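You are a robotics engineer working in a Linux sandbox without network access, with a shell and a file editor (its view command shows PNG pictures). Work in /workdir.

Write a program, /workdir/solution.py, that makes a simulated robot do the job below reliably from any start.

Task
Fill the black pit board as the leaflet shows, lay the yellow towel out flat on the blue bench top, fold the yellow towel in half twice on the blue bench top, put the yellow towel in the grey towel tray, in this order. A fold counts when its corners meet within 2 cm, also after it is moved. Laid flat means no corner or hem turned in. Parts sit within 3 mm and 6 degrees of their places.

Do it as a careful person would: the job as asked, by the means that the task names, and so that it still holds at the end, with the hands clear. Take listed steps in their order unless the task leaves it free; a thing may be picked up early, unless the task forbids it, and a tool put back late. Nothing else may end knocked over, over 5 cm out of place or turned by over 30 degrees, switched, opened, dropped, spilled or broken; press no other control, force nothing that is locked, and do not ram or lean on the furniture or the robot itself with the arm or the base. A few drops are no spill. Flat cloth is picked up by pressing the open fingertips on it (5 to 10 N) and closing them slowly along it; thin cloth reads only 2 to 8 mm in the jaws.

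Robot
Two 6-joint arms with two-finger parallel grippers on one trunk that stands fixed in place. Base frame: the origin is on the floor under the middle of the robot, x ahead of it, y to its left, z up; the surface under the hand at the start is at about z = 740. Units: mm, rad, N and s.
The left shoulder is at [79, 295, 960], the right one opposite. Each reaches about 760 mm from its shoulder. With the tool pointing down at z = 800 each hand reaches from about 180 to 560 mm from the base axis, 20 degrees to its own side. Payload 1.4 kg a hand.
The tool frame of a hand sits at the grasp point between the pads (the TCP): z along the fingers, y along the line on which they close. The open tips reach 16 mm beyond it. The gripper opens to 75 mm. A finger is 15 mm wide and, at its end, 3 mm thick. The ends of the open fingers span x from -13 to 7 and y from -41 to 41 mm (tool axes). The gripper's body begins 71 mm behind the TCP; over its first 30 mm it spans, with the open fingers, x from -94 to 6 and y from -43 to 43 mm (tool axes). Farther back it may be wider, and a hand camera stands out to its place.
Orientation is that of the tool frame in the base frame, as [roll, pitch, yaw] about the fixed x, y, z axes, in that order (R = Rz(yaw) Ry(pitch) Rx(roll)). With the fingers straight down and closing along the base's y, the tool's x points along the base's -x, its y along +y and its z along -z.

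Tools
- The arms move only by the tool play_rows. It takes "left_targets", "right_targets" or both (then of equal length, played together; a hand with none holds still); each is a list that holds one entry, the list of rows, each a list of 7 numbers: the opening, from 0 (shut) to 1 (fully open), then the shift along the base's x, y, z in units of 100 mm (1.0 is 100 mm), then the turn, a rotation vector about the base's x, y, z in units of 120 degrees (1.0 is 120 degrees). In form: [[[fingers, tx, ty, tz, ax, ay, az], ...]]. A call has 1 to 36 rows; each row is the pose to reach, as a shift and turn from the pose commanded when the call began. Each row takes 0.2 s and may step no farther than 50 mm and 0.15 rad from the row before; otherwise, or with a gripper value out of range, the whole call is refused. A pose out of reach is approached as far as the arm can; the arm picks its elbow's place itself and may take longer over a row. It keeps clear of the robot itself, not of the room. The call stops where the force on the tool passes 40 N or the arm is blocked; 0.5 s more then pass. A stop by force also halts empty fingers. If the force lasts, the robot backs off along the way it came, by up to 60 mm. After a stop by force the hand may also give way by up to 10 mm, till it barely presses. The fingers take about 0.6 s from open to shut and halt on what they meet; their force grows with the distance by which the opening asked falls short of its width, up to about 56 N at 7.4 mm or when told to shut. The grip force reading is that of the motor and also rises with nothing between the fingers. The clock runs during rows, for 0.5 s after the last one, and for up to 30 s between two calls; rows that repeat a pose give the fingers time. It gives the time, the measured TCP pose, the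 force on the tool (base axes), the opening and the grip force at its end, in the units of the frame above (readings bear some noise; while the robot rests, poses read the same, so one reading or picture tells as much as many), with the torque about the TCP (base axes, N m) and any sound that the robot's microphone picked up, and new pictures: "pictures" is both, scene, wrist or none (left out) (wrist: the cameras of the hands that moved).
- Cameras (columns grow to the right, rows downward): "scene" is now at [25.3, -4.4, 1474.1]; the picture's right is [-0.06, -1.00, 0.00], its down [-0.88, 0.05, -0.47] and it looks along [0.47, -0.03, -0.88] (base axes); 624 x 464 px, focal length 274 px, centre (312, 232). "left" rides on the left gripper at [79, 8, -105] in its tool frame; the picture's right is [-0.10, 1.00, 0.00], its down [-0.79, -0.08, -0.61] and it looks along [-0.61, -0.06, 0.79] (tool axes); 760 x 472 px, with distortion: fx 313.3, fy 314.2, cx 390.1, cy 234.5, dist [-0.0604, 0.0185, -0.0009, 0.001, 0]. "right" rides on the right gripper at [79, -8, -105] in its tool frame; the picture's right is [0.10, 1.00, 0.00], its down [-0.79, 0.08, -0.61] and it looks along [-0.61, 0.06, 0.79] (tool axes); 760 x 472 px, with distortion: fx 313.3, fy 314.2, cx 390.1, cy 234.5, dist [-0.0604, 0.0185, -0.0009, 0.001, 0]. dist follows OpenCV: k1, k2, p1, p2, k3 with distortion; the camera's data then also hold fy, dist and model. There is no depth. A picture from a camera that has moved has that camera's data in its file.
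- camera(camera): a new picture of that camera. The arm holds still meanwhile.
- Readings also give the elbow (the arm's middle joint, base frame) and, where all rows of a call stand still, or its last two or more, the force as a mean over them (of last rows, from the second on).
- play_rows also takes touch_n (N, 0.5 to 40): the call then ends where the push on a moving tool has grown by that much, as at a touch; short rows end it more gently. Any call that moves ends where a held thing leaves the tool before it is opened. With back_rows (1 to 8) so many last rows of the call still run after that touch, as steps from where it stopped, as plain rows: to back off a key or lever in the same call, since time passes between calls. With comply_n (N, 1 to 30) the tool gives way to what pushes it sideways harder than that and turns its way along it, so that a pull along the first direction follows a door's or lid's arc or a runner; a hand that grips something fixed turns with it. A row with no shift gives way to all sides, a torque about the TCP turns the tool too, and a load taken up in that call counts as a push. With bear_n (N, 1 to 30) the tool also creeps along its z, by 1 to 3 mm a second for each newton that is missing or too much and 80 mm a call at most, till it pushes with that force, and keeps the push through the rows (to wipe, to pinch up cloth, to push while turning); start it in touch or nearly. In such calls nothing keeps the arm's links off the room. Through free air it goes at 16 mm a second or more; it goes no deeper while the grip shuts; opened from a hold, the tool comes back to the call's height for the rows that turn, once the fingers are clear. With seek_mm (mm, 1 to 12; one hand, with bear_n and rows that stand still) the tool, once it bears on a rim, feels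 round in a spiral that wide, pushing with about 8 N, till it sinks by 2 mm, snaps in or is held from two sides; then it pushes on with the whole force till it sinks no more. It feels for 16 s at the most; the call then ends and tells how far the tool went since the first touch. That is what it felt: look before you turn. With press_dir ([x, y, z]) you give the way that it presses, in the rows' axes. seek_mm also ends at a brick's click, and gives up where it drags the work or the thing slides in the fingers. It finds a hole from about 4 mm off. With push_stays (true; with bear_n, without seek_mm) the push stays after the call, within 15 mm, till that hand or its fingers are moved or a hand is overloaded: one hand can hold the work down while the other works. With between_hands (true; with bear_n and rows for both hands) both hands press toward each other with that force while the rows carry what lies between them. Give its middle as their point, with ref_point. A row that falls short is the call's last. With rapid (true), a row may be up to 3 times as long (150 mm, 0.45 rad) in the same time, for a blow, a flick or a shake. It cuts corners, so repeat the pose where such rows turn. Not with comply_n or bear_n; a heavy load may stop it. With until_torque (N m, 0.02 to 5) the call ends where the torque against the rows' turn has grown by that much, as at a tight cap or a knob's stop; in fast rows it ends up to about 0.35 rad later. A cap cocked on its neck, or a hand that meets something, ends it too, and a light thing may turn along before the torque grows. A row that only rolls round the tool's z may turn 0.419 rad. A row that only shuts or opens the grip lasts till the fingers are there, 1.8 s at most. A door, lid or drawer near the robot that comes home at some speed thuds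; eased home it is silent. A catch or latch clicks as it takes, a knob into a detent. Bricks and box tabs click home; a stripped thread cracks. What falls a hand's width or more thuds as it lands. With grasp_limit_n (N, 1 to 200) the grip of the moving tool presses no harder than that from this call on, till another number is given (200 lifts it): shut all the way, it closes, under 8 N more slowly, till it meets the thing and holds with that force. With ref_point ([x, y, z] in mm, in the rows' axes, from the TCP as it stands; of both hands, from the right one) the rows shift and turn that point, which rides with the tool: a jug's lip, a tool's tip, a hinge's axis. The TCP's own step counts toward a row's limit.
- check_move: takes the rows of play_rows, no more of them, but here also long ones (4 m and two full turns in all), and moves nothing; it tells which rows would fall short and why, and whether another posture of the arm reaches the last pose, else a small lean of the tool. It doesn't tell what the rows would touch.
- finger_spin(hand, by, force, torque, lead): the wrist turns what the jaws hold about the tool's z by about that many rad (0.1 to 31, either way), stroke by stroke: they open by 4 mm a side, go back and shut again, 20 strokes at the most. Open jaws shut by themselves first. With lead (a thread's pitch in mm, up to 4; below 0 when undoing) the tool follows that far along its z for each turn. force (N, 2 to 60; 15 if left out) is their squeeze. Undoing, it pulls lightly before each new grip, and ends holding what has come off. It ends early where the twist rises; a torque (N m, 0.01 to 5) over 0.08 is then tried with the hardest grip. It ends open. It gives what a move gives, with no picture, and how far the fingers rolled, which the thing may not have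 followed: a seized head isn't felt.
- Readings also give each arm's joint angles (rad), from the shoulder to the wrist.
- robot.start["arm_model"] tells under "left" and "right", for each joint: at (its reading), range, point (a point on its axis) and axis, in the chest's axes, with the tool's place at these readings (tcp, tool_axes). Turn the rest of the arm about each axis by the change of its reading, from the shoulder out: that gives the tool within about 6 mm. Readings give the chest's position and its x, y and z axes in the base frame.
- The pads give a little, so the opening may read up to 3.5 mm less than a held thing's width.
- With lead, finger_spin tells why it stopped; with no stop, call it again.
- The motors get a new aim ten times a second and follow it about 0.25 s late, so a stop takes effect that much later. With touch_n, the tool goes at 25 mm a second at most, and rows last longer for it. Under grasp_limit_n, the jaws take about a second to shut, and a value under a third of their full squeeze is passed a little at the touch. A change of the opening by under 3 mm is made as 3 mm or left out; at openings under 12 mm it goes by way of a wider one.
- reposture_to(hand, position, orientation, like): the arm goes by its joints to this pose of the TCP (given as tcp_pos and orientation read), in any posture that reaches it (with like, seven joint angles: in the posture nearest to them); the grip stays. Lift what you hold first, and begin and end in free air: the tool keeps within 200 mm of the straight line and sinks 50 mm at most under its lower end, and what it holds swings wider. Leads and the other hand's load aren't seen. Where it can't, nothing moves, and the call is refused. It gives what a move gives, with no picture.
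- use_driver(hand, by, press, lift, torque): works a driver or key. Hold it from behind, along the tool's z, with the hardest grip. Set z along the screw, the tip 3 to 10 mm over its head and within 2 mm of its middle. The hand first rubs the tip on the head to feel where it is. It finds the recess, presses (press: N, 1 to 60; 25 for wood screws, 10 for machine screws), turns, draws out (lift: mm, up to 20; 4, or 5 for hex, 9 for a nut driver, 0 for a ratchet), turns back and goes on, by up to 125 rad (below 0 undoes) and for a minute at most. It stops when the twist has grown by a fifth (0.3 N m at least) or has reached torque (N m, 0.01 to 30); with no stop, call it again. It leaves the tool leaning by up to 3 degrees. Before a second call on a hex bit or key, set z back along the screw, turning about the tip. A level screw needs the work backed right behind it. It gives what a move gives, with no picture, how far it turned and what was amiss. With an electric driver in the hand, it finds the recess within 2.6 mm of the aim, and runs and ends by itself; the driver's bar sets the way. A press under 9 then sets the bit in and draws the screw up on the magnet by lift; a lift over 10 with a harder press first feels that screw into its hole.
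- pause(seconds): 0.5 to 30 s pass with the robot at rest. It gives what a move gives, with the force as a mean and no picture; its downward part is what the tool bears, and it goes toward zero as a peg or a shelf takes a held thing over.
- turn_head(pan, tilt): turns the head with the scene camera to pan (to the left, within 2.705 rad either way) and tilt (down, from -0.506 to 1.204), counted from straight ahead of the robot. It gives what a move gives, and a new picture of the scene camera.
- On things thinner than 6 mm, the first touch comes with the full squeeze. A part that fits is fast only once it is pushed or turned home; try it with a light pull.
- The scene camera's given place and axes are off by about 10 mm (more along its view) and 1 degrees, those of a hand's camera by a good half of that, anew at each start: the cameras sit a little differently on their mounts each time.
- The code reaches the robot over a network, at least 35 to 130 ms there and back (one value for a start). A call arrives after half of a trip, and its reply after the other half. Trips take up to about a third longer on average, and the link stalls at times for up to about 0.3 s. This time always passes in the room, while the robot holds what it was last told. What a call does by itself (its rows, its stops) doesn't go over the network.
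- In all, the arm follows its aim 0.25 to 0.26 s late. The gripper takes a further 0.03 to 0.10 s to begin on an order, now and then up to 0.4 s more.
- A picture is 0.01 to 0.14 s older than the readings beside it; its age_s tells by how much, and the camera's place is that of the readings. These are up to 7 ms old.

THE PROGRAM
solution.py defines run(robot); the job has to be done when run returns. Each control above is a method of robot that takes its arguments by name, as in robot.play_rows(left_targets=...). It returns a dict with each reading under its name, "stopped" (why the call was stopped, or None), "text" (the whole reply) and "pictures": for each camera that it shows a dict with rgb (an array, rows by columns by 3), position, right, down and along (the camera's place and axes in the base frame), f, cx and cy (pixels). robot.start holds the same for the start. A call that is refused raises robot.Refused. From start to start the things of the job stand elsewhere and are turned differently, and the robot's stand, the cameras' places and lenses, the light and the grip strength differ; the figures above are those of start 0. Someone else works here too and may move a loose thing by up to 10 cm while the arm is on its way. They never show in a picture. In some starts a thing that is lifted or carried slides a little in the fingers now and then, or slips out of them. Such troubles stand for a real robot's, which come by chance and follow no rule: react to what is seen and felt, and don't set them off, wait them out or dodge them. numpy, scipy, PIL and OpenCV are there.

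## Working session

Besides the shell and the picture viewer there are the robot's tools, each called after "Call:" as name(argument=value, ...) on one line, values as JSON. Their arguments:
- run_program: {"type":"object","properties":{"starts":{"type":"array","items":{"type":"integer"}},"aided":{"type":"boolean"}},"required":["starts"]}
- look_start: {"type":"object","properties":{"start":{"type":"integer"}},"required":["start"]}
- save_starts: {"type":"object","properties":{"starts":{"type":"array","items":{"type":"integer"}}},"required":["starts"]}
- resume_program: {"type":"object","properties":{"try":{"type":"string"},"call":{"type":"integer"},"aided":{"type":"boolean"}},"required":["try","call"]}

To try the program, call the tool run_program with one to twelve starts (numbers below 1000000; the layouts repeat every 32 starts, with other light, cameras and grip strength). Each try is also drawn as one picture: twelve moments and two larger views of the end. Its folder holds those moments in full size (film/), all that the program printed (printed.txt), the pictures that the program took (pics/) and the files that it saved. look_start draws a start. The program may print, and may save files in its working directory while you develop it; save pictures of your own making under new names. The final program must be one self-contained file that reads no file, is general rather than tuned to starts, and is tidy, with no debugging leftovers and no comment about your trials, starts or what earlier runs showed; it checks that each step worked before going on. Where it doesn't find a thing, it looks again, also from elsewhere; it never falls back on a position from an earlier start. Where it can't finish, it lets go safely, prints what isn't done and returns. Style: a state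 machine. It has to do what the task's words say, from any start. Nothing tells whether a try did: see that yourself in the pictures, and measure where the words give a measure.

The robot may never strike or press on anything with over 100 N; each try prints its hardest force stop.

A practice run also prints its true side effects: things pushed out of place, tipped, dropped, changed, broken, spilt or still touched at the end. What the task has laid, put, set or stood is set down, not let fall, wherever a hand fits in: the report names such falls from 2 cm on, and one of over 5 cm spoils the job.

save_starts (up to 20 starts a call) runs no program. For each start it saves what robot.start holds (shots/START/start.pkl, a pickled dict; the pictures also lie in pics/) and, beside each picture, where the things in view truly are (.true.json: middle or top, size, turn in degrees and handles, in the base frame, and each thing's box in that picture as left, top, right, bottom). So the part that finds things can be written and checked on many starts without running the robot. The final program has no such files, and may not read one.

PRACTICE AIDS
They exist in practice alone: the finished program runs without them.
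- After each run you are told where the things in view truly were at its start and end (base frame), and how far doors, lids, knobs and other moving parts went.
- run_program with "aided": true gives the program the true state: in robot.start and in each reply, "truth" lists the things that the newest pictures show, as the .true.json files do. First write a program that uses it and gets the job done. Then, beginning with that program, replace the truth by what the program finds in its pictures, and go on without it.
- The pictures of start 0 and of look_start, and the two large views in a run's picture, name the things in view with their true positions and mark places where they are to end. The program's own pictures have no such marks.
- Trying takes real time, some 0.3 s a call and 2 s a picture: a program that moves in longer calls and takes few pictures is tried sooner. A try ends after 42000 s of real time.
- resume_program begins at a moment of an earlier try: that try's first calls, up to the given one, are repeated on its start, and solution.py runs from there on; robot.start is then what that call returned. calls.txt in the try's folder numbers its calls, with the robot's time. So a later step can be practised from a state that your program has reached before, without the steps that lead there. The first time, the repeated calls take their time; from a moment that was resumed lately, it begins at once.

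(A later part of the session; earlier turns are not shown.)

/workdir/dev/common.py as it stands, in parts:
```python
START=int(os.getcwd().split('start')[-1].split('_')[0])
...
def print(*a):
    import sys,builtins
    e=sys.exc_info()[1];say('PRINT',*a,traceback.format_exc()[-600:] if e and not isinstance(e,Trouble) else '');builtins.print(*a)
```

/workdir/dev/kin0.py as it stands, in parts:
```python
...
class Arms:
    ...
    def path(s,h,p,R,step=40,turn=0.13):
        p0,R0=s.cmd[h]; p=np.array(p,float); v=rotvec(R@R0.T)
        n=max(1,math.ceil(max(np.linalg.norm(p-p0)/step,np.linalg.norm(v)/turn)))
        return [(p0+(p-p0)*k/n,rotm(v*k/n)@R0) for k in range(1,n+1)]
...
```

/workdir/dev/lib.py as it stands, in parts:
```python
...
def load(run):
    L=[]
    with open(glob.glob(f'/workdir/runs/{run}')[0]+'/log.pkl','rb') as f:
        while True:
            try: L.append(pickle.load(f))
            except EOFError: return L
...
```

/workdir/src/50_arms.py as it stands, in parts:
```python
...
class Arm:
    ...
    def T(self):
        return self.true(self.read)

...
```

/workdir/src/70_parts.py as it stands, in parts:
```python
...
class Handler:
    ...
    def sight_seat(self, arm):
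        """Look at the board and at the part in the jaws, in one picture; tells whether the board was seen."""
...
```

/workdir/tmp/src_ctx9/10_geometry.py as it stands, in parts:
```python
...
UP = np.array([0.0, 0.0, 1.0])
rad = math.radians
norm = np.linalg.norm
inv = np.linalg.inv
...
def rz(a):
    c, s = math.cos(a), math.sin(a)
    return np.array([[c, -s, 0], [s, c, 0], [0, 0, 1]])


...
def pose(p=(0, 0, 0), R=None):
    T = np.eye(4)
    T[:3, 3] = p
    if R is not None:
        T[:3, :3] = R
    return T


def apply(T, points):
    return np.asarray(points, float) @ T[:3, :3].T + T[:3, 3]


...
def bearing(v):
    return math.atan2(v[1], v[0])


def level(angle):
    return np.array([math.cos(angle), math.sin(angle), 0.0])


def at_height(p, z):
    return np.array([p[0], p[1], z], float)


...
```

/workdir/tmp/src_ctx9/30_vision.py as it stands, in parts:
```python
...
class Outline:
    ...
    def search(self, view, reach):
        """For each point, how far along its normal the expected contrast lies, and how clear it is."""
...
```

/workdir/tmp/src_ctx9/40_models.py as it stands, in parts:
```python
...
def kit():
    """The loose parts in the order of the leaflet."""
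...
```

```bash
cd /workdir; cat > dev/tl.sh <<'E'
#!/bin/bash
# tl.sh RUN START [egrep filter]: towel part of a log
sed -n '/>lay_out/,$p' /workdir/runs/$1_start$2/log.txt | grep -v -E "displacement|carry|lifted|make_room|recover|TROUBLE|slide_tray|find_board" | grep -E "${3:-.}" | sed 's/np.float64//g; s/array//g; s/, /,/g; s/ was .*//' | cut -c12-250
E
chmod +x dev/tl.sh; for s in 369 372 377 378; do echo "== $s"; dev/tl.sh 038 $s; done
```

```text
== 369
#348 >lay_out area 0.392 sides [169 257 191 183] flaw 49 q01 [[407,-8],[380,-175]] | open 0.40 [[373,-102,3],[360,-163,10],[617,-235,3],[496,-44,15]]
#354 letgo [('r',[530,-367,9],2.8)] [[373,-102,3],[360,-163,10],[617,-235,3],[496,-44,15]]
#358 >lay_out area 0.392 sides [164 253 197 168] flaw 41 q01 [[401,-25],[378,-188]] | open 0.40 [[373,-102,3],[360,-163,10],[617,-235,3],[496,-44,15]]
#367 shut CORNER [('l',[408,-158],'-53/35/9','-90/35/19','miss',[0,-1,3],[5,-14,-1],6.0),('r',[595,-208],'19/25/9','-90/15/4','miss',[0,2,-3],[9,1,-10],3.5)]
#374 letgo [('l',[327,-43,36],5.7),('r',[323,-292,20],3.3)] [[488,-70,3],[324,-9,42],[324,-293,16],[592,-257,5]]
#378 >lay_out area 0.855 sides [274 309 252 268] flaw 22 q01 [[279,-18],[292,-292]] | open 0.85 [[488,-70,3],[297,3,8],[296,-286,3],[591,-257,5]]
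#387 shut CORNER [('l',[312,-35],'-127/25/9','-90/25/19','miss',[2,-2,2],[1,-6,-3],3.9),('r',[328,-264],'91/25/-9','90/25/-4','miss',[-1,0,1],[1,1,-4],3.9)]
#394 letgo [('l',[322,-37,27],3.6),('r',[323,-286,21],3.6)] [[591,-3,3],[322,-13,23],[323,-303,15],[593,-301,5]]
#398 >fold area 0.999 sides [295 296 296 298] flaw 6 q01 [[295,-11],[300,-306]] | open 1.00 [[591,-3,3],[294,-12,4],[298,-305,3],[593,-301,5]]
#398 see_corners ([[294.0,-11.0],[299.0,-306.0]],'guess',[[295.0,-11.0],[300.0,-306.0]])
#407 shut HEM [('l',[325,-31],'-89/15/9','-89/15/27','miss',[0,-1,2],[2,-4,-3],3.9),('r',[330,-285],'91/15/-9','91/15/-27','miss',[0,1,0],[2,1,-4],3.9)]
#415 see_corners ([[323.0,-9.0],[333.0,-306.0]],'guess',[[332.0,-10.0],[337.0,-306.0]])
#418 letgo [('l',[351,-35,17],3.9),('r',[370,-288,16],3.9)] pairs [324,-9,9]+[27,-9,3] [334,-305,3]+[34,0,10]
#422 >fold_again area 0.526 sides [301 154 305 151] flaw 9 q01 [[320,-11],[333,-311]] | open 0.52 pairs [322,-9,7]+[6,-7,4] [334,-305,3]+[11,-2,6]
#429 shut END [('r',[403,-38],'3/25/-9','3/25/55','miss',[0,1,1],[6,9,-3],8.5)]
#434 letgo [('r',[412,-269,24],5.3)] at [334,-296,3] rel [[9,-3,6],[13,31,46],[13,53,47]] GAP 72 flat 56
#438 >stow area 0.283 sides [161 159 150 161] flaw 14 q01 [[323,-155],[337,-315]] | open 0.27 at [334,-296,3] rel [[8,-3,5],[10,-11,17],[3,3,21]] GAP 23 flat 16
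#444   stop: stopped in row 7 (right hand): the held thing left the tool; the commanded pose is now the measured one
#445 shut STACK [('r',[371,-262],'-85/15/15','-100/15/38','miss',[0,0,0],[5,1,5],7.8)]
#451 letgo [('r',[465,-492,32],7.5)] at [454,-500,23] rel [[-1,-13,11],[-6,-24,23],[-10,-7,38]] GAP 40 flat 25
#455 >lay_out area 0.257 sides [124 164 158 160] flaw 16 q01 [[473,-411],[437,-529]] | open 0.24 at [443,-499,7] rel [[-2,-8,3],[-9,-20,9],[-17,-3,18]] GAP 25 flat 22
#463 letgo [('r',[530,-284,10],2.6)] at [442,-423,7] rel [[-1,-7,3],[-9,-19,9],[-17,-2,17]] GAP 24 flat 21
#467 >lay_out area 0.256 sides [124 164 157 160] flaw 15 q01 [[469,-333],[436,-452]] | open 0.25 at [442,-423,7] rel [[-1,-7,3],[-9,-19,9],[-17,-2,17]] GAP 24 flat 21
== 372
#291 >lay_out area 0.335 sides [143 255 173 141] flaw 30 q01 [[517,55],[426,-55]] | open 0.34 [[537,31,3],[430,-29,3],[667,-123,3],[616,64,5]]
#300 shut CORNER [('l',[451,-35],'-20/25/0','-45/25/14','miss',[4,-2,2],[7,-5,-3],4.9),('r',[657,-100],'22/42/4','-55/25/18','miss',[0,0,-3],[9,-7,-6],2.7)]
#307 letgo [('l',[364,173,22],4.6),('r',[362,-87,22],2.3)] [[610,211,3],[345,180,16],[348,-78,12],[595,-85,5]]
#311 >lay_out area 0.892 sides [284 281 300 257] flaw 25 q01 [[356,206],[319,-76]] | open 0.91 [[610,211,3],[326,198,3],[303,-72,3],[595,-85,5]]
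#320 shut CORNER [('l',[349,193],'-19/25/0','-45/25/14','miss',[0,-1,-2],[4,-2,-2],3.8),('r',[321,-58],'35/15/0','45/25/-14','miss',[1,1,2],[9,10,2],4.6)]
#327 letgo [('l',[370,166,21],3.4),('r',[368,-84,25],4.2)] [[619,193,3],[362,172,23],[350,-102,24],[615,-104,5]]
#331 >lay_out area 0.899 sides [288 290 299 249] flaw 14 q01 [[376,179],[331,-106]] | open 0.91 [[619,193,3],[379,179,3],[331,-109,3],[617,-104,5]]
#340 shut CORNER [('l',[377,169],'-49/25/0','-45/25/14','miss',[2,-1,-2],[3,-4,-3],8.4),('r',[347,-92],'46/25/0','45/25/-14','miss',[3,3,2],[8,10,1],4.2)]
#347 letgo [('l',[366,166,22],7.2),('r',[368,-89,25],4.2)] [[579,210,3],[369,165,22],[348,-104,31],[606,-85,5]]
#351 >lay_out area 0.846 sides [288 270 300 237] flaw 9 q01 [[349,182],[341,-105]] | open 0.86 [[579,210,3],[378,185,3],[344,-106,3],[606,-85,5]]
#359   stop: stopped in row 7 (right hand): the held thing left the tool; the commanded pose is now the measured one
#360 shut CORNER [('l',[364,175],'-51/25/0','-45/25/14','miss',[3,-2,-1],[8,-9,-3],7.6),('r',[351,-88],'39/25/0','45/25/-14','miss',[5,4,1],[17,15,1],4.9)]
#367 letgo [('l',[368,167,24],4.9),('r',[367,-84,28],4.9)] [[571,200,3],[381,170,4],[360,-94,25],[567,-97,5]]
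#371 >lay_out area 0.748 sides [296 221 295 224] flaw 8 q01 [[351,194],[351,-102]] | open 0.78 [[571,200,3],[399,181,4],[375,-109,6],[567,-97,5]]
#379   stop: stopped in row 7 (left hand): the held thing left the tool; the commanded pose is now the measured one
#380 shut CORNER [('l',[364,177],'-43/25/0','-45/25/14','miss',[1,-2,0],[17,-15,1],8.0),('r',[367,-91],'37/25/0','45/25/-14','miss',[3,2,5],[20,18,6],4.2)]
#387 letgo [('l',[369,168,21],3.8),('r',[368,-87,27],4.2)] [[561,196,3],[393,174,3],[361,-93,31],[557,-102,5]]
#391 >lay_out area 0.711 sides [290 213 292 217] flaw 8 q01 [[351,190],[351,-99]] | open 0.73 [[562,196,3],[403,185,3],[371,-104,27],[558,-101,5]]
#400 shut CORNER [('l',[369,176],'-41/25/0','-45/25/14','miss',[4,-5,2],[12,-12,0],8.0),('r',[370,-90],'39/25/0','45/25/-14','miss',[4,3,4],[13,15,4],7.6)]
#407 letgo [('l',[367,168,22],7.2),('r',[367,-85,24],7.2)] [[545,190,3],[388,169,10],[356,-90,44],[529,-107,5]]
#411 >lay_out area 0.645 sides [296 183 293 203] flaw 8 q01 [[347,189],[354,-107]] | open 0.67 [[544,190,3],[404,167,5],[362,-108,38],[532,-107,5]]
#413 PRINT Not done: the towel is not folded twice; the towel is not in the tray,or the tray is not back in its place. 
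== 377
#294 >lay_out area 0.401 sides [113 251 222 186] flaw 21 q01 [[371,56],[369,-57]] | open 0.42 [[419,72,3],[344,-25,3],[593,-41,3],[540,140,5]]
#300 letgo [('r',[513,-215,9],2.7)] [[419,72,3],[344,-25,3],[593,-41,3],[540,140,5]]
#304 >lay_out area 0.399 sides [112 250 221 186] flaw 21 q01 [[371,55],[369,-57]] | open 0.42 [[419,72,3],[344,-25,3],[593,-41,3],[540,140,5]]
#312   stop: stopped in row 7 (right hand): the held thing left the tool; the commanded pose is now the measured one
#313 shut CORNER [('l',[384,-21],'-51/25/4','-90/25/4','miss',[3,-3,13],[13,-18,10],5.5),('r',[589,-22],'20/35/4','-66/15/4','miss',[0,0,-4],[26,9,-8],4.0)]
#320 letgo [('l',[294,97,24],5.1),('r',[294,-153,23],3.6)] [[543,114,3],[282,121,3],[287,-141,11],[505,-178,5]]
#324 >lay_out area 0.942 sides [274 300 298 283] flaw 18 q01 [[261,125],[208,-143]] | open 0.96 [[543,114,3],[280,144,3],[213,-139,3],[505,-178,5]]
#333 shut CORNER [('l',[296,105],'-128/25/4','-90/25/4','miss',[1,0,5],[7,-7,3],4.8),('r',[246,-117],'-76/-30/4','-67/-30/18','miss',[0,4,1],[1,9,0],3.8)]
#340 letgo [('l',[294,105,22],4.4),('r',[290,-140,22],3.4)] [[549,149,3],[296,121,20],[296,-153,20],[557,-148,5]]
#344 >fold area 0.969 sides [283 297 298 290] flaw 11 q01 [[261,122],[262,-161]] | open 0.99 [[549,149,3],[268,131,3],[267,-160,3],[557,-148,5]]
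#344 see_corners ([[263.0,128.0],[263.0,-161.0]],'guess',[[261.0,122.0],[262.0,-161.0]])
#353 shut HEM [('l',[294,106],'-90/15/4','-90/15/27','miss',[0,-1,5],[6,-6,3],4.0),('r',[294,-139],'90/15/-4','90/15/-27','miss',[-1,0,1],[4,4,0],4.0)]
#361 see_corners ([[329.0,135.0],[327.0,-160.0]],'guess',[[335.0,129.0],[336.0,-167.0]])
#364 letgo [('l',[357,107,18],4.0),('r',[364,-144,16],3.8)] pairs [328,136,9]+[21,-10,1] [329,-161,3]+[34,0,11]
#368 >fold_again area 0.509 sides [298 149 301 150] flaw 7 q01 [[327,136],[327,-162]] | open 0.51 pairs [328,136,7]+[5,-3,4] [330,-161,3]+[7,0,6]
#375 shut END [('r',[407,105],'0/35/-9','0/35/55','miss',[2,1,0],[7,10,-4],8.6)]
#380 letgo [('r',[403,-124,24],7.6)] at [329,-152,3] rel [[7,0,6],[-2,32,48],[7,31,51]] GAP 60 flat 33
#384 >stow area 0.260 sides [159 149 143 156] flaw 9 q01 [[325,-2],[328,-161]] | open 0.28 at [329,-152,3] rel [[5,0,5],[-1,-5,15],[-9,14,18]] GAP 25 flat 21
#391 shut STACK [('r',[365,-97],'91/15/-15','96/15/-38','miss',[1,0,0],[9,6,1],12.5)]
#397 letgo [('r',[482,-343,30],12.2)] at [449,-371,17] rel [[6,-17,15],[12,-27,34],[4,-7,46]] GAP 47 flat 30
#401 >lay_out area 0.314 sides [167 176 160 163] flaw 21 q01 [[435,-248],[436,-414]] | open 0.27 at [430,-387,7] rel [[23,-11,5],[7,3,12],[24,-18,13]] GAP 33 flat 30
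#409 letgo [('r',[511,-102,10],2.7)] at [426,-276,7] rel [[23,-11,5],[7,3,12],[24,-18,13]] GAP 33 flat 30
#413 >lay_out area 0.312 sides [164 178 158 163] flaw 21 q01 [[434,-137],[431,-301]] | open 0.27 at [426,-276,7] rel [[23,-11,5],[7,3,12],[24,-18,13]] GAP 33 flat 30
== 378
#330 >lay_out area 0.373 sides [148 247 176 166] flaw 21 q01 [[391,-159],[351,-301]] | open 0.38 [[381,-168,3],[345,-263,3],[600,-326,3],[471,-137,5]]
#336 letgo [('r',[432,-489,9],2.8)] [[381,-168,3],[345,-263,3],[600,-326,3],[471,-137,5]]
#340 >lay_out area 0.373 sides [147 247 176 166] flaw 21 q01 [[390,-159],[351,-301]] | open 0.38 [[381,-168,3],[345,-263,3],[600,-326,3],[471,-137,5]]
#349 shut CORNER [('l',[384,-265],'-63/42/9','-90/42/4','miss',[3,-7,9],[7,-17,1],3.4),('r',[581,-295],'18/25/9','-90/25/4','miss',[0,0,-3],[13,-2,-8],3.8)]
#356 letgo [('l',[281,-162,26],3.4),('r',[277,-430,24],3.5)] [[550,-146,3],[279,-145,16],[275,-434,22],[541,-444,5]]
#360 >fold area 0.997 sides [296 295 296 296] flaw 5 q01 [[258,-141],[249,-436]] | open 1.00 [[550,-146,3],[256,-143,5],[246,-435,3],[541,-444,5]]
#360 see_corners ([[257.0,-140.0],[248.0,-436.0]],'guess',[[258.0,-141.0],[249.0,-436.0]])
#369 shut HEM [('l',[287,-161],'-92/35/9','-92/35/27','miss',[0,-1,8],[3,-14,3],3.8),('r',[279,-428],'-92/15/9','-92/15/27','miss',[1,0,0],[3,-1,-4],3.8)]
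#377 see_corners ([[321.0,-146.0],[312.0,-442.0]],'guess',[[332.0,-143.0],[323.0,-439.0]])
#380 letgo [('l',[348,-172,20],3.8),('r',[348,-439,17],3.7)] pairs [319,-147,5]+[27,-9,5] [312,-443,3]+[33,-4,11]
#384 >fold_again area 0.526 sides [303 153 303 152] flaw 10 q01 [[311,-144],[313,-447]] | open 0.53 pairs [310,-144,4]+[11,-8,7] [313,-441,3]+[9,-3,5]
#390   stop: stopped in row 7 (right hand): the held thing left the tool; the commanded pose is now the measured one
#391 shut END [('r',[394,-177],'0/25/-9','0/25/55','miss',[0,0,1],[12,8,-1],6.0)]
#396 letgo [('r',[391,-409,22],5.8)] at [311,-430,3] rel [[8,-3,5],[22,-14,24],[12,18,47]] GAP 52 flat 34
#400 >stow area 0.287 sides [158 160 156 163] flaw 14 q01 [[310,-292],[315,-449]] | open 0.27 at [310,-429,3] rel [[9,-4,5],[17,-16,16],[5,-2,22]] GAP 28 flat 23
#407 shut STACK [('r',[352,-397],'-88/15/15','-82/15/38','miss',[1,-1,0],[11,-4,-1],9.0)]
#412 letgo [('r',[405,-625,29],8.3)] at [396,-643,16] rel [[-4,-15,27],[0,-27,33],[-11,-13,42]] GAP 45 flat 27
#416 >lay_out area 0.267 sides [135 156 163 159] flaw 10 q01 [[373,-553],[396,-686]] | open 0.25 at [378,-651,7] rel [[4,-10,4],[16,-28,9],[-2,-15,20]] GAP 33 flat 32
#424 letgo [('r',[430,-370,9],2.8)] at [373,-538,7] rel [[5,-11,3],[17,-28,9],[-1,-15,19]] GAP 34 flat 33
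#428 >lay_out area 0.267 sides [138 158 159 159] flaw 11 q01 [[371,-437],[389,-574]] | open 0.25 at [373,-538,7] rel [[5,-11,3],[17,-28,9],[-1,-15,19]] GAP 34 flat 33
```

```bash
cd /workdir; cl(){ sed 's/np.float64//g; s/array//g; s/, /,/g' | cut -c12-200; }; echo 354; grep -n "stopped on its way" runs/038_start354/log.txt | head -1;  sed -n '/stop:/,$p' runs/038_start354/log.txt | grep -v -E "seat_part|PRINT" | head -24 | cl; echo 356; sed -n '/paint marker/,$p' runs/038_start356/log.txt | grep -v -E "seat_part|PRINT" | head -52 | cl
```

```text
354
40: 513 172.4 #141 seat TROUBLE the arm was stopped on its way
#141   stop: stopped in row 8 (left hand): the held thing left the tool; the commanded pose is now the measured one
#141 seat TROUBLE the arm was stopped on its way
#144 recover 
#150 confirm FAILED
#157 locate ('socket',([348.,182.,762.]),[344.0,185.0,761.0])
#163 locate ('socket',([348.,180.,761.]),[344.0,185.0,761.0])
#169 locate ('socket',([347.,180.,761.]),[344.0,185.0,761.0])
#175 locate ('socket',([348.,180.,761.]),[344.0,185.0,761.0])
#179 locate ('socket',([349.,180.,762.]),[344.0,185.0,761.0])
#179 pick TROUBLE the socket does not keep still
#182 recover 
#188 confirm FAILED
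#195 locate ('socket',([348.,182.,763.]),[344.0,185.0,761.0])
#201 locate ('socket',([348.,180.,761.]),[344.0,185.0,761.0])
#205 locate ('socket',([348.,181.,762.]),[344.0,185.0,761.0])
#211 locate ('socket',([348.,180.,761.]),[344.0,185.0,761.0])
#217 locate ('socket',([348.,180.,761.]),[344.0,185.0,761.0])
#217 pick TROUBLE the socket does not keep still
#220 recover 
#226 confirm FAILED
#233 locate ('socket',([348.,182.,762.]),[344.0,185.0,761.0])
#237 locate ('socket',([347.,179.,762.]),[344.0,185.0,761.0])
#243 locate ('socket',([348.,180.,761.]),[344.0,185.0,761.0])
#249 locate ('socket',([348.,180.,761.]),[344.0,185.0,761.0])
356
#197 locate ('paint marker',([ 317.,-458., 748.]),[319.0,-450.0,747.0])
#204 pick TROUBLE the paint marker is not in the jaws
#207 recover 
#209 locate ('paint marker',([ 314.,-453., 748.]),[315.0,-446.0,747.0])
#216 pick r w13.5 hold [26.7 -0.   6.5] tilt -99.0
#231 hand_over l w13.7 hold [42.4  0.  64.1] tilt -39.3
#233 sight_seat (True,'l w13.7 hold [42.4  0.  64.1] tilt -39.3',([-35.1, 40.6, 87.3]))
#235 sight_seat (True,'l w13.7 hold [42.4  0.  64.1] tilt -39.3',([-37.4, 44.1, 61.4]))
#237 sight_seat (True,'l w13.7 hold [42.4  0.  64.1] tilt -39.3',([-38.6, 41.4, 51.1]))
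#240 lower ((-0.1),([-3.9, 0.9, 2.2]))
#243 seat ('paint marker',(([-0.5, 1. ,63. ]),0,[594.0,250.0,763.0],-104.0),(0.87),[('red',None),('red',(0.92)),('blu',None),('blu',(0.83)),('soc',None),('val',(0.68)),('pai',(0.83))])
#245 locate ('pressure tester',([ 367.,-341., 747.]),[364.0,-334.0,747.0])
#252 pick r w11.1 hold [-28.4  -0.   17.5] tilt 80.3
#266 hand_over l w12.9 hold [42.1  0.  60.3] tilt -40.2
#268 sight_seat (True,'l w12.9 hold [42.1  0.  60.3] tilt -40.2',([38.1,41.3,83.3]))
#270 sight_seat (True,'l w12.9 hold [42.1  0.  60.3] tilt -40.2',([39.6,40.6,62. ]))
#272 sight_seat (True,'l w12.9 hold [42.1  0.  60.3] tilt -40.2',([39.1,41.7,54.7]))
#274 sight_seat (True,'l w12.9 hold [42.1  0.  60.3] tilt -40.2',([37.8,42.4,52.3]))
#278 lower ((30.2),([-0.3, 0.7, 8.2]))
#281 sight_seat (True,'l w12.9 hold [44.1  0.  58.6] tilt -42.5',([38.4,32.1,77.5]))
#283 sight_seat (True,'l w12.9 hold [44.1  0.  58.6] tilt -42.5',([36.9,43. ,66.8]))
#285 sight_seat (True,'l w12.9 hold [44.1  0.  58.6] tilt -42.5',([37.2,41.8,55.9]))
#291 lower ((-0.5),([ 4. ,-0.9, 0.9]))
#295 at_home ('pressure tester',(0.15))
#295 seat ('pressure tester',(([ 8.6,15. ,64. ]),5,[594.0,250.0,763.0],-104.0),(0.74),[('red',None),('red',(0.7)),('blu',None),('blu',(0.74)),('soc',None),('val',(0.7)),('pai',(0.69)),('pre
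#297 find_board (([593.6,250.3,740. ]),-1.8021092806604961)
#299 at_home ('valve tool',(0.53))
#301 at_home ('pressure tester',(0.39))
#303 at_home ('pressure tester',0.0)
#305 at_home ('pressure tester',(0.36))
#305 astray ['pressure tester']
#308 recover 
#312 locate ('pressure tester',([730., 74.,747.]),[638.0,191.0,818.0])
#312 bring_nearer TROUBLE the pressure tester cannot be taken where it lies
#315 recover 
#319 confirm FAILED
#323 locate ('pressure tester',([733.,180.,748.]),[638.0,191.0,818.0])
#323 bring_nearer TROUBLE the pressure tester cannot be taken where it lies
#326 recover 
#330 confirm FAILED
#334 locate ('pressure tester',([732., 77.,747.]),[638.0,191.0,818.0])
#334 bring_nearer TROUBLE the pressure tester cannot be taken where it lies
#337 recover 
#341 confirm FAILED
#345 locate ('pressure tester',([731., 78.,747.]),[638.0,191.0,818.0])
#345 bring_nearer TROUBLE the pressure tester cannot be taken where it lies
#348 recover 
#352 locate ('pressure tester',([729., 74.,747.]),[638.0,191.0,818.0])
#352 bring_nearer TROUBLE the pressure tester cannot be taken where it lies
#355 recover 
#359 confirm FAILED
#363 locate ('pressure tester',([730., 77.,747.]),[638.0,191.0,818.0])
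```

```bash
cd /workdir; cat dev/pics.py; cat > tmp/t13.py <<'E'
exec(open('/workdir/dev/lib.py').read())
def truth(run,name,rng,h='left'):
    L=load(run)
    for n in rng:
        c,k,r,st=L[n-1];t=[(x['centre'],x['tilt'],x['yaw']) for x in r.get('truth',[]) if name in x['name']]
        print(n,c[:4],st[h]['T'][:3,3].round(1),r.get(h+'_gripper_width'),r.get(h+'_ft_force'),t)
if __name__=='__main__':
    truth('038_start354','socket',range(136,146));truth('038_start356','tester',range(274,296))
E
python tmp/t13.py; python dev/pics.py 2>&1 | head -3
```

```text
"""pics.py cols run:call ... : the pictures of those (1-based) log entries; run:a-b for a range"""
exec(open('/workdir/dev/lib.py').read())
ims=[];cols=int(sys.argv[1]);C={}
for a in sys.argv[2:]:
    run,n=a.split(':');L=C.setdefault(run,None) or load(run);C[run]=L;lo,hi=(n.split('-')*2)[:2] if '-' in n else (n,n)
    for k in range(int(lo),int(hi)+1):
        for name,p in L[k-1][2].get('pictures',{}).items():
            im=p['rgb'][...,::-1];im=(im if name=='scene' else im[::-1,::-1]).copy();cv2.putText(im,f'{run[-3:]} #{k} {name}',(4,22),0,.8,(0,255,255),2);ims.append(im)
W=1600//cols;sheet(ims,'/workdir/tmp/a.png',cols,W,int(W*.62));print(len(ims))
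136 play [328.  416.5 794.7] 44.5 [0.0, 0.3, 0.7] [([339.0, 414.0, 761.0], 0, 81.0)]
137 play [327.2 416.2 787.3] 44.5 [-0.8, 0.9, 0.5] [([339.0, 414.0, 761.0], 0, 81.0)]
138 play [328.8 415.8 787.9] 44.5 [0.2, 0.5, 0.1] [([339.0, 414.0, 761.0], 0, 81.0)]
139 play [328.7 415.9 787.8] 31.5 [-0.5, -0.2, 0.5] [([339.0, 415.0, 761.0], 0, 81.0)]
140 play [324.2 413.6 809.1] 31.5 [1.4, 1.3, -3.3] [([334.0, 413.0, 781.0], 1, 81.0)]
141 play [440.8 261.5 877.3] 0.0 [2.5, -0.2, 0.7] [([338.0, 185.0, 764.0], 171, -180.0)]
142 play [440.8 261.8 877.1] 50.0 [-0.1, 0.8, -0.3] [([344.0, 185.0, 761.0], 180, 180.0)]
143 play [ 280.2  299.5 1298.1] 50.0 [-0.4, 0.8, 0.7] [([344.0, 185.0, 761.0], 180, 180.0)]
144 came [ 280.2  299.5 1298.1] None None [([344.0, 185.0, 761.0], 180, 180.0)]
145 play [ 303.4 -235.1  893.9] 50.0 [0.6, 0.2, -0.1] [([344.0, 185.0, 761.0], 180, 180.0)]
274 came [621.2 207.3 865.4] None None [([633.0, 200.0, 855.0], 0, 72.0)]
275 play [624.8 207.  859.2] 12.9 [0.3, 0.9, 0.3] [([637.0, 200.0, 850.0], 1, 73.0)]
276 play [629.1 207.  858.4] 12.9 [-1.2, -0.1, 1.6] [([642.0, 199.0, 850.0], 2, 72.0)]
277 play [628.9 206.  857.8] 12.9 [-2.0, 0.4, 4.2] [([642.0, 200.0, 850.0], 2, 72.0)]
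278 play [629.  204.6 857.4] 12.9 [-0.3, 0.7, 8.2] [([642.0, 200.0, 850.0], 2, 72.0)]
279 play [606.4 207.5 861. ] 12.9 [0.2, -0.4, -0.6] [([619.0, 203.0, 850.0], 5, 72.0)]
280 play [613.6 208.1 890.9] 12.9 [0.9, 0.2, -0.3] [([626.0, 201.0, 881.0], 0, 72.0)]
281 came [613.6 208.1 890.9] None None [([626.0, 201.0, 881.0], 0, 72.0)]
282 play [620.8 208.1 879.3] 12.9 [-1.0, 0.4, 0.7] [([634.0, 201.0, 870.0], 3, 73.0)]
283 came [620.8 208.1 879.3] None None [([634.0, 201.0, 870.0], 3, 73.0)]
284 play [620.1 205.9 868.1] 12.9 [-3.5, 0.3, 0.1] [([633.0, 201.0, 859.0], 3, 72.0)]
285 came [620.1 205.9 868.1] None None [([633.0, 201.0, 859.0], 3, 72.0)]
286 play [623.2 205.7 859. ] 12.9 [1.2, -0.4, 0.5] [([636.0, 201.0, 850.0], 3, 72.0)]
287 play [626.3 204.6 858.8] 12.9 [-0.2, 0.5, 3.1] [([640.0, 199.0, 850.0], 4, 72.0)]
288 play [628.9 204.9 843.4] 12.9 [-0.3, -0.3, 0.5] [([643.0, 199.0, 836.0], 4, 72.0)]
289 play [627.8 204.  836.5] 12.9 [1.6, -0.3, 1.3] [([642.0, 199.0, 829.0], 5, 72.0)]
290 play [627.4 203.7 830.1] 12.9 [0.4, -1.8, 1.7] [([642.0, 198.0, 823.0], 5, 72.0)]
291 play [623.3 199.7 825.7] 12.9 [4.0, -0.9, 0.9] [([638.0, 191.0, 818.0], 5, 71.0)]
292 play [593.4 203.9 802. ] 20.8 [-0.9, -0.2, 0.0] [([638.0, 191.0, 818.0], 5, 71.0)]
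293 play [587.6 205.5 872.6] 20.8 [0.9, 0.0, 0.0] [([638.0, 191.0, 818.0], 5, 71.0)]
294 play [594.6 204.2 886.1] 20.8 [-0.4, 0.0, -1.2] [([638.0, 191.0, 818.0], 5, 71.0)]
295 came [594.6 204.2 886.1] None None [([638.0, 191.0, 818.0], 5, 71.0)]
Traceback (most recent call last):
  File "/workdir/dev/pics.py", line 3, in <module>
    ims=[];cols=int(sys.argv[1]);C={}
```

```bash
cd /workdir; python dev/pics.py 2 038_start356:274 038_start356:285 038_start356:295 038_start356:237; grep -h "hand_over" runs/03[68]_*/log.txt | awk '{print $6}' | sort | uniq -c | tr '\n' ' '; echo; grep -h " lower " runs/03[68]_*/log.txt | sed 's/.*float64(//; s/).*//' | awk '{b=($1>14)?"high":(($1>6)?"mid":"ok"); c[b]++} END{for(k in c) print k,c[k]}'
```

```text
4
      2 the       1 w11.2       1 w11.3       2 w11.4       4 w11.5       2 w11.6       3 w11.8       2 w11.9       5 w12.0      11 w12.1      10 w12.2       1 w12.6       1 w12.7       1 w12.9       3 w13.4       1 w13.5       1 w13.6      11 w13.7       2 w13.8       2 w13.9       1 w15.7 
high 45
mid 13
ok 170
```

View /workdir/tmp/a.png

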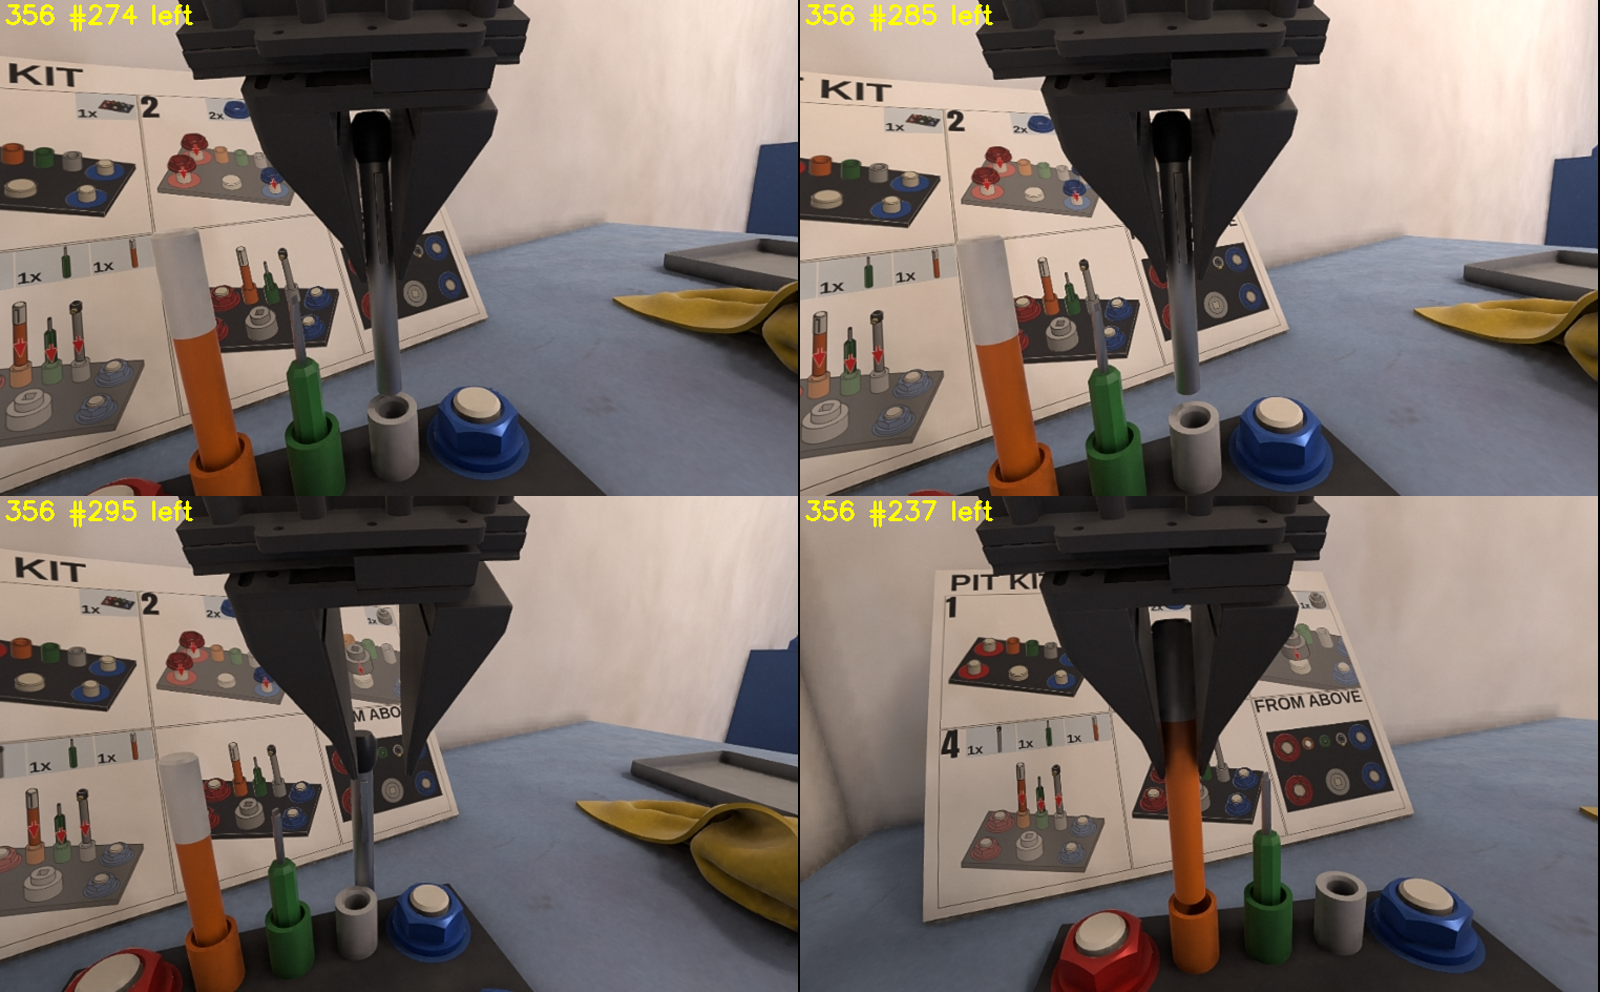

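```bash
cd /workdir; cat > tmp/t14.py <<'E'
exec(open('/workdir/dev/lib.py').read())
import re
K={p.name:p for p in kit()}
for s in sorted(glob.glob('runs/036*')+glob.glob('runs/038*')):
    L=load(os.path.basename(s));lines=open(s+'/log.txt').read().split('\n');out=[];cur=None;last=None;first=True
    for l in lines:
        m=re.search(r"#(\d+) locate \('([a-z ]+)'",l)
        if m: cur=m[2];first=True
        m=re.search(r'#(\d+) sight_seat.*array\(\[(.*)\]\)',l)
        if m: last=int(m[1]),np.array(eval('['+m[2]+']'))
        m=re.search(r'#(\d+) lower \(np.float64\(([-\d.]+)',l)
        if m and last and cur:
            n,est=last;last=None;c,k,r,st=L[n-1];h=k['camera'];T=st[h]['T'];p=K[cur]
            if not first: out[-1]+='/%.0f'%float(m[2]);continue
            first=False
            b=[t for t in r['truth'] if 'board' in t['name']][0];B=pose(at_height(b['centre'],740),rz(rad(b['yaw'])))
            t=min((t for t in r['truth'] if t['name'].endswith(cur)),key=lambda t:norm(np.array(t['centre'])-T[:3,3]))
            tr=apply(inv(B),t['centre']);hd=bearing(np.cross(T[:3,1],UP));e=rz(rad(b['yaw'])-hd)@(tr-est)
            lean=math.degrees(math.asin(T[:3,2]@level(hd)))
            if isinstance(p,Pen)==(sys.argv[1]=='pen'): out.append('%s L%.0f(%.0f,%.0f)t%d>%.0f'%(cur[:3],lean,e[0],e[1],t['tilt'],float(m[2])))
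    print(s[-3:],'  '.join(out))
E
python tmp/t14.py pen; python tmp/t14.py ring
```

```text
320 red L20(1,-1)t1>1  red L12(-0,-1)t2>23/-0  blu L11(1,-0)t1>0  blu L12(0,0)t2>1  soc L9(1,-0)t0>1/34/2
321 red L40(-2,-0)t0>-0  red L41(-1,0)t1>20/-0  blu L11(0,-0)t0>-0  blu L20(1,-1)t1>-0  soc L20(0,0)t0>0
323 red L8(0,-1)t1>-1  red L30(-0,-0)t1>-1  blu L21(-0,-1)t1>22/-0  blu L9(-1,-0)t1>-1  soc L10(1,1)t0>0/1/29/-1
324 red L21(-2,-0)t1>23/23/-0  red L40(-2,0)t1>-1  blu L23(-1,-0)t3>0  blu L30(-1,0)t1>-1  soc L20(0,-1)t0>0
325 red L30(1,-0)t1>0  red L40(-1,0)t1>-1  blu L21(1,0)t1>0  blu L30(1,0)t0>-1  soc L40(2,-0)t0>11/1/0
328 red L8(-1,-1)t3>-0  red L11(-1,-0)t1>-0  blu L12(-1,-1)t2>1  blu L10(-0,1)t1>1  soc L10(2,-0)t0>1
329 red L20(-0,1)t1>-2  red L31(-2,1)t1>-0  blu L11(-1,0)t1>-0  blu L20(0,0)t1>-0  soc L30(1,1)t0>-0
337 red L10(-0,-1)t1>0  red L8(-1,-0)t1>-0  blu L30(-1,-0)t1>-0  blu L22(-0,0)t2>-0  soc L29(1,0)t1>-0/35/7
340 red L30(17,-0)t0>18/19/18/16/17  red L32(-1,-1)t2>-2  red L28(1,-1)t0>0  blu L11(0,1)t1>1  blu L11(0,0)t1>-0  soc L20(2,-1)t0>0
342 red L11(0,-1)t1>-1  red L20(0,1)t1>-0  blu L22(-0,-0)t1>-0  blu L10(1,1)t1>0  soc L10(0,1)t0>14/0/27/27/26/28/32/31/31/3
347 red L26(-0,-0)t1>-0  red L12(2,1)t2>1  blu L45(5,1)t5>23  blu L41(-3,0)t1>0
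350 red L30(0,-0)t1>0  red L41(-0,-1)t1>17/-1  blu L11(-1,-0)t2>22/0  blu L30(-1,-0)t0>-1  soc L20(0,0)t0>-1
352 red L21(0,-0)t1>-0  red L12(-0,-1)t1>0  blu L11(0,-0)t1>-1  blu L10(1,-0)t0>0  soc L9(1,-1)t0>0
353 red L40(-3,0)t0>-1  red L41(-2,-0)t1>0  blu L13(0,-1)t2>1  blu L20(1,-0)t1>24/-2  soc L20(2,-1)t0>14/0/32/1
354 red L11(-1,0)t1>-0  red L11(-0,0)t1>-0  blu L20(-1,1)t1>-0  blu L31(-1,0)t1>-1
356 red L21(-1,-0)t1>-1  red L40(-2,0)t0>-1  blu L21(-0,-1)t1>0  blu L34(-1,-0)t1>-2  soc L20(1,-0)t0>-0/-0
359 red L12(0,0)t2>-0  red L11(-0,1)t1>-0  blu L21(-1,-0)t1>0  blu L11(1,-0)t1>-0  soc L20(1,-0)t0>0
361 red L21(-1,1)t1>-1  red L31(-2,1)t1>-0  blu L10(1,-0)t0>0  blu L22(-1,0)t3>-0  soc L30(2,-0)t1>14/0
369 red L11(-1,0)t0>-2  red L11(-1,-0)t1>-1  blu L31(-2,0)t1>-1  blu L31(11,-1)t1>20/21  soc L20(1,-1)t0>2
372 red L31(0,-0)t1>-1  red L32(-2,0)t2>-2  blu L11(-0,1)t1>-1  blu L12(1,-0)t2>-0  soc L21(1,0)t1>0
377 red L10(-0,-0)t0>-0  red L-18(-0,-1)t2>1  blu L12(-1,1)t1>-1  blu L10(-1,0)t1>-0  soc L10(1,-0)t1>1
378 red L20(-0,1)t0>0  red L9(-0,0)t0>-0  blu L20(-0,1)t1>1  blu L29(0,1)t0>-0  soc L29(-0,0)t1>15/0
379 Traceback (most recent call last):
  File "/workdir/tmp/t14.py", line 14, in <module>
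    if not first: out[-1]+='/%.0f'%float(m[2]);continue
                  ~~~^^^^
IndexError: list index out of range
Traceback (most recent call last):
  File "/workdir/tmp/t14.py", line 16, in <module>
    b=[t for t in r['truth'] if 'board' in t['name']][0];B=pose(at_height(b['centre'],740),rz(rad(b['yaw'])))
      ~~~~~~~~~~~~~~~~~~~~~~~~~~~~~~~~~~~~~~~~~~~~~~~^^^
IndexError: list index out of range
```

```bash
cd /workdir; sed -i "s|            if not first: out\[-1\]+=.*|            if isinstance(p,Pen)!=(sys.argv[1]=='pen') or not [t for t in r['truth'] if 'board' in t['name']]: continue\n&|" tmp/t14.py; sed -i "s|'%s L%.0f(%.0f,%.0f)t%d>%.0f'%(cur\[:3\],lean,|'%s w%.1f L%.0f(%.0f,%.0f)t%d>%.0f'%(cur[:3],st[h]['width'],lean,|" tmp/t14.py; python tmp/t14.py pen
```

```text
320 val w12.0 L20(1,-1)t1>34/34/2  pai w13.4 L20(-1,0)t0>0  pre w11.5 L20(3,0)t1>-0
321 val w11.9 L30(3,1)t1>2  pai w13.9 L40(0,1)t0>-2  pre w11.6 L20(2,1)t1>-1
323 val w12.2 L-20(-1,1)t1>31/1  pai w13.6 L31(-1,0)t0>-0  pre w15.4 L20(-0,-4)t3>28/29/-1
324 val w12.0 L40(-1,0)t1>2  pai w13.7 L40(-3,1)t1>-0  pre w12.6 L40(3,1)t2>1
325 val w12.0 L20(-2,0)t0>1  pai w13.5 L30(-0,1)t0>-1  pre w11.4 L20(-2,1)t2>31/0
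328 val w12.0 L10(3,0)t1>5  pai w13.7 L11(3,0)t0>0  pre w11.8 L11(4,0)t0>6
329 val w12.1 L20(1,1)t0>2  pai w13.7 L41(-1,1)t0>-0  pre w11.4 L20(1,2)t1>-1
337 val w11.8 L11(-1,-1)t0>8  pai w13.9 L21(3,0)t1>1  pre w12.2 L20(7,0)t1>35/35/7
340 val w12.0 L20(1,-1)t1>2  pai w13.4 L30(-1,-1)t1>-2  pre w11.5 L10(5,0)t0>1
342 val w12.1 L20(0,-0)t2>4  pai w13.7 L21(10,2)t1>27/27/27/26/28  pai w13.7 L21(0,2)t1>-1  pre w11.5 L20(6,-1)t2>31/32/31/31/3
347 
350 val w12.2 L40(0,-1)t1>0  pai w13.8 L40(-0,0)t0>-0  pre w12.7 L40(3,-1)t1>1
352 val w12.1 L21(1,-0)t1>2  pai w13.4 L20(1,0)t0>1  pre w11.6 L21(4,-1)t0>0
353 val w12.2 L30(2,-0)t0>32/32/1  pai w13.7 L40(-2,0)t0>1  pre w11.5 L20(4,-0)t1>-1
354 
356 val w12.2 L40(-2,1)t1>2  pai w13.7 L39(-2,1)t3>-0  pre w12.9 L40(8,1)t0>30/-0
359 val w12.1 L10(2,0)t0>2  pai w13.7 L10(2,1)t1>3  pre w11.3 L11(4,1)t1>-1
361 val w12.0 L36(-10,5)t17>11  val w12.0 L35(-10,4)t15>9  val w12.0 L36(-10,4)t15>10  val w12.0 L36(-9,5)t16>10  val w12.1 L36(-11,4)t16>12  val w12.1 L35(-10,4)t16>10  val w12.1 L36(-9,4)t15>11
369 val w12.1 L10(1,-1)t1>7  pai w13.8 L21(2,0)t1>0  pre w11.9 L20(3,0)t1>2
372 val w12.2 L20(1,0)t1>2  pai w13.7 L29(-1,-0)t1>-1  pre w11.8 L20(5,-0)t0>1
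377 val w12.0 L11(-4,0)t0>-0  pai w13.5 L10(1,1)t1>-2  pre w11.2 L11(1,0)t0>-0
378 val w12.1 L30(-0,1)t1>4  pai w13.7 L30(-0,2)t0>-0  pre w12.1 L30(5,1)t0>0
379 
382 
```

```bash
cd /workdir; cl(){ sed 's/np.float64//g; s/array//g; s/, /,/g' | cut -c12-170; }; grep -H -E "PRINT Setback" runs/03[68]_*/log.txt | grep -v -E "pinch|towel" | sed 's/runs\///; s/_start/ /; s/\/log.txt:[ 0-9.]*#/ #/; s/PRINT Setback://' | awk '{k=$1" "$2; m=$0; sub(/^[^#]*#[0-9]+ /,"",m); if(k!=pk||m!=pm) printf "%s%s", (k!=pk? "\n" k:""), " " $3 m; pk=k; pm=m}'; echo; echo 361; sed -n '/valve tool/,$p' runs/038_start361/log.txt | grep -v -E "seat_part|PRINT" | sed -n 1,42p | cl; echo 382; sed -n '/stop:/,$p' runs/038_start382/log.txt | grep -v -E "seat_part|PRINT" | head -9 | cl; echo 379; head -12 runs/038_start379/log.txt | cl
```

```text
036 320 #34 the arm was stopped on its way. 
036 323 #232 the paint marker is not in the jaws.  #285 the arm was stopped on its way. 
036 328 #70 the arm was stopped on its way. 
036 337 #43 the arm was stopped on its way. 
036 340 #128 the red wheel nut did not go home.  #129 the arm was stopped on its way.  #141 the red wheel nut is not in the jaws.  #303 the arm was stopped on its way. 
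036 342 #279 the paint marker did not go home. 
036 347 #63 the red wheel nut is not in the jaws.  #116 the blue wheel nut cannot be seated as it is held.  #136 the blue wheel nut is not in the jaws. 
036 350 #46 the arm was stopped on its way. 
038 354 #141 the arm was stopped on its way.  #179 the socket does not keep still. 
038 356 #204 the paint marker is not in the jaws.  #305 a part is not in its place.  #312 the pressure tester cannot be taken where it lies. 
038 361 #51 the arm was stopped on its way.  #238 the board does not keep still. 
038 378 #7 the pit board is not to be seen. 
038 379 #13 the board was not seen well enough to calibrate the arm.  #49 the pit board is not to be seen.  #63 the board was not seen well enough to calibrate the arm.  #71 the leaflet is not to be seen.  #85 the board was not seen well enough to calibrate the arm.  #93 the pit board is not to be seen.  #107 the board was not seen well enough to calibrate the arm. 
038 382 #112 the arm was stopped on its way.  #131 the blue wheel nut is not in the jaws. 
361
#201 locate ('valve tool',([316.,-27.,747.]),[288.0,-29.0,746.0])
#208 pick r w12.0 hold [-12.9  -0.   19.1] tilt 69.6
#222 hand_over l w12.1 hold [17.7  0.  57. ] tilt -20.2
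#224 sight_seat (False,'l w12.1 hold [17.7  0.  57. ] tilt -20.2',([-26.3, 77.6,165.5]))
#226 find_board (([577. ,397.5,740. ]),-2.1193031773552065)
#228 sight_seat (False,'l w12.0 hold [17.7  0.  57. ] tilt -20.2',([-27.6, 75.6,171.5]))
#230 find_board (([577. ,396.9,740. ]),-2.120810659589385)
#232 sight_seat (False,'l w12.0 hold [17.7  0.  57. ] tilt -20.2',([-27.9, 74.7,175.1]))
#234 find_board (([576.9,397.4,740. ]),-2.1212289771952504)
#236 sight_seat (False,'l w12.0 hold [17.7  0.  57. ] tilt -20.2',([-28. , 75.3,174.7]))
#238 find_board (([576.9,396.8,740. ]),-2.121592505567589)
#238 seat TROUBLE the board does not keep still
#241 lower ((11.2),([-1.7, 3.2, 8. ]))
#244 put_aside 
#247 recover 
#249 locate ('valve tool',([324., -0.,747.]),[297.0,-1.0,746.0])
#257 pick r w12.0 hold [13.6  0.  11.4] tilt -100.0
#271 hand_over l w12.1 hold [15.5  0.  57.6] tilt -20.0
#273 sight_seat (False,'l w12.0 hold [15.5  0.  57.6] tilt -20.0',([-26.9, 77.5,164.2]))
#275 find_board (([577. ,396.9,740. ]),-2.121170927299677)
#277 sight_seat (False,'l w12.0 hold [15.5  0.  57.6] tilt -20.0',([-27.6, 73.9,169.3]))
#279 find_board (([576.7,397.2,740. ]),-2.1207266946852386)
#281 sight_seat (False,'l w12.0 hold [15.5  0.  57.6] tilt -20.0',([-26.7, 74.8,170.7]))
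#283 find_board (([576.9,397.1,740. ]),-2.1212051232979685)
#285 sight_seat (False,'l w12.0 hold [15.5  0.  57.6] tilt -20.0',([-28.4, 75.3,168.9]))
#287 find_board (([576.9,397.4,740. ]),-2.119636969378613)
#287 seat TROUBLE the board does not keep still
#290 lower ((9.2),([-1.6, 4.4, 8.4]))
#293 put_aside 
#296 recover 
#298 locate ('valve tool',([335., -2.,747.]),[307.0,-1.0,746.0])
#305 pick r w12.0 hold [13.4  0.  11.4] tilt -99.9
#319 hand_over l w12.1 hold [17.3  0.  56.8] tilt -20.3
#321 sight_seat (False,'l w12.1 hold [17.3  0.  56.8] tilt -20.3',([-26.6, 78.1,165.6]))
#323 find_board (([577.3,397.9,740. ]),-2.1197078852986078)
#325 sight_seat (False,'l w12.1 hold [17.3  0.  56.8] tilt -20.3',([-28.2, 74.7,173.4]))
#327 find_board (([576.6,397.6,740. ]),-2.1196652057961933)
#329 sight_seat (False,'l w12.1 hold [17.3  0.  56.8] tilt -20.3',([-27.8, 75.5,171.2]))
#331 find_board (([577. ,396.6,740. ]),-2.1231456958512647)
#333 sight_seat (False,'l w12.0 hold [17.3  0.  56.8] tilt -20.3',([-27.6, 73.4,169.7]))
#335 find_board (([576.8,396.5,740. ]),-2.1213059106945162)
#335 seat TROUBLE the board does not keep still
382
#112   stop: stopped in row 5 (left hand): the held thing left the tool; the commanded pose is now the measured one
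#112 seat TROUBLE the arm was stopped on its way
#115 recover 
#117 locate ('blue wheel nut',([427.,314.,750.]),[418.0,314.0,750.0])
#131 pick TROUBLE the blue wheel nut is not in the jaws
#134 recover 
#136 locate ('blue wheel nut',([430.,314.,750.]),[421.0,315.0,750.0])
#150 pick TROUBLE the blue wheel nut is not in the jaws
#153 recover 
379
#7 get_ready 
#13 PRINT Setback: the board was not seen well enough to calibrate the arm. 
#14 recover 
#21 get_ready 
#27 PRINT Setback: the board was not seen well enough to calibrate the arm. 
#28 recover 
#35 get_ready 
#41 PRINT Setback: the board was not seen well enough to calibrate the arm. 
#42 recover 
#49 get_ready TROUBLE the pit board is not to be seen
#49 PRINT Setback: the pit board is not to be seen. 
#50 recover 
```

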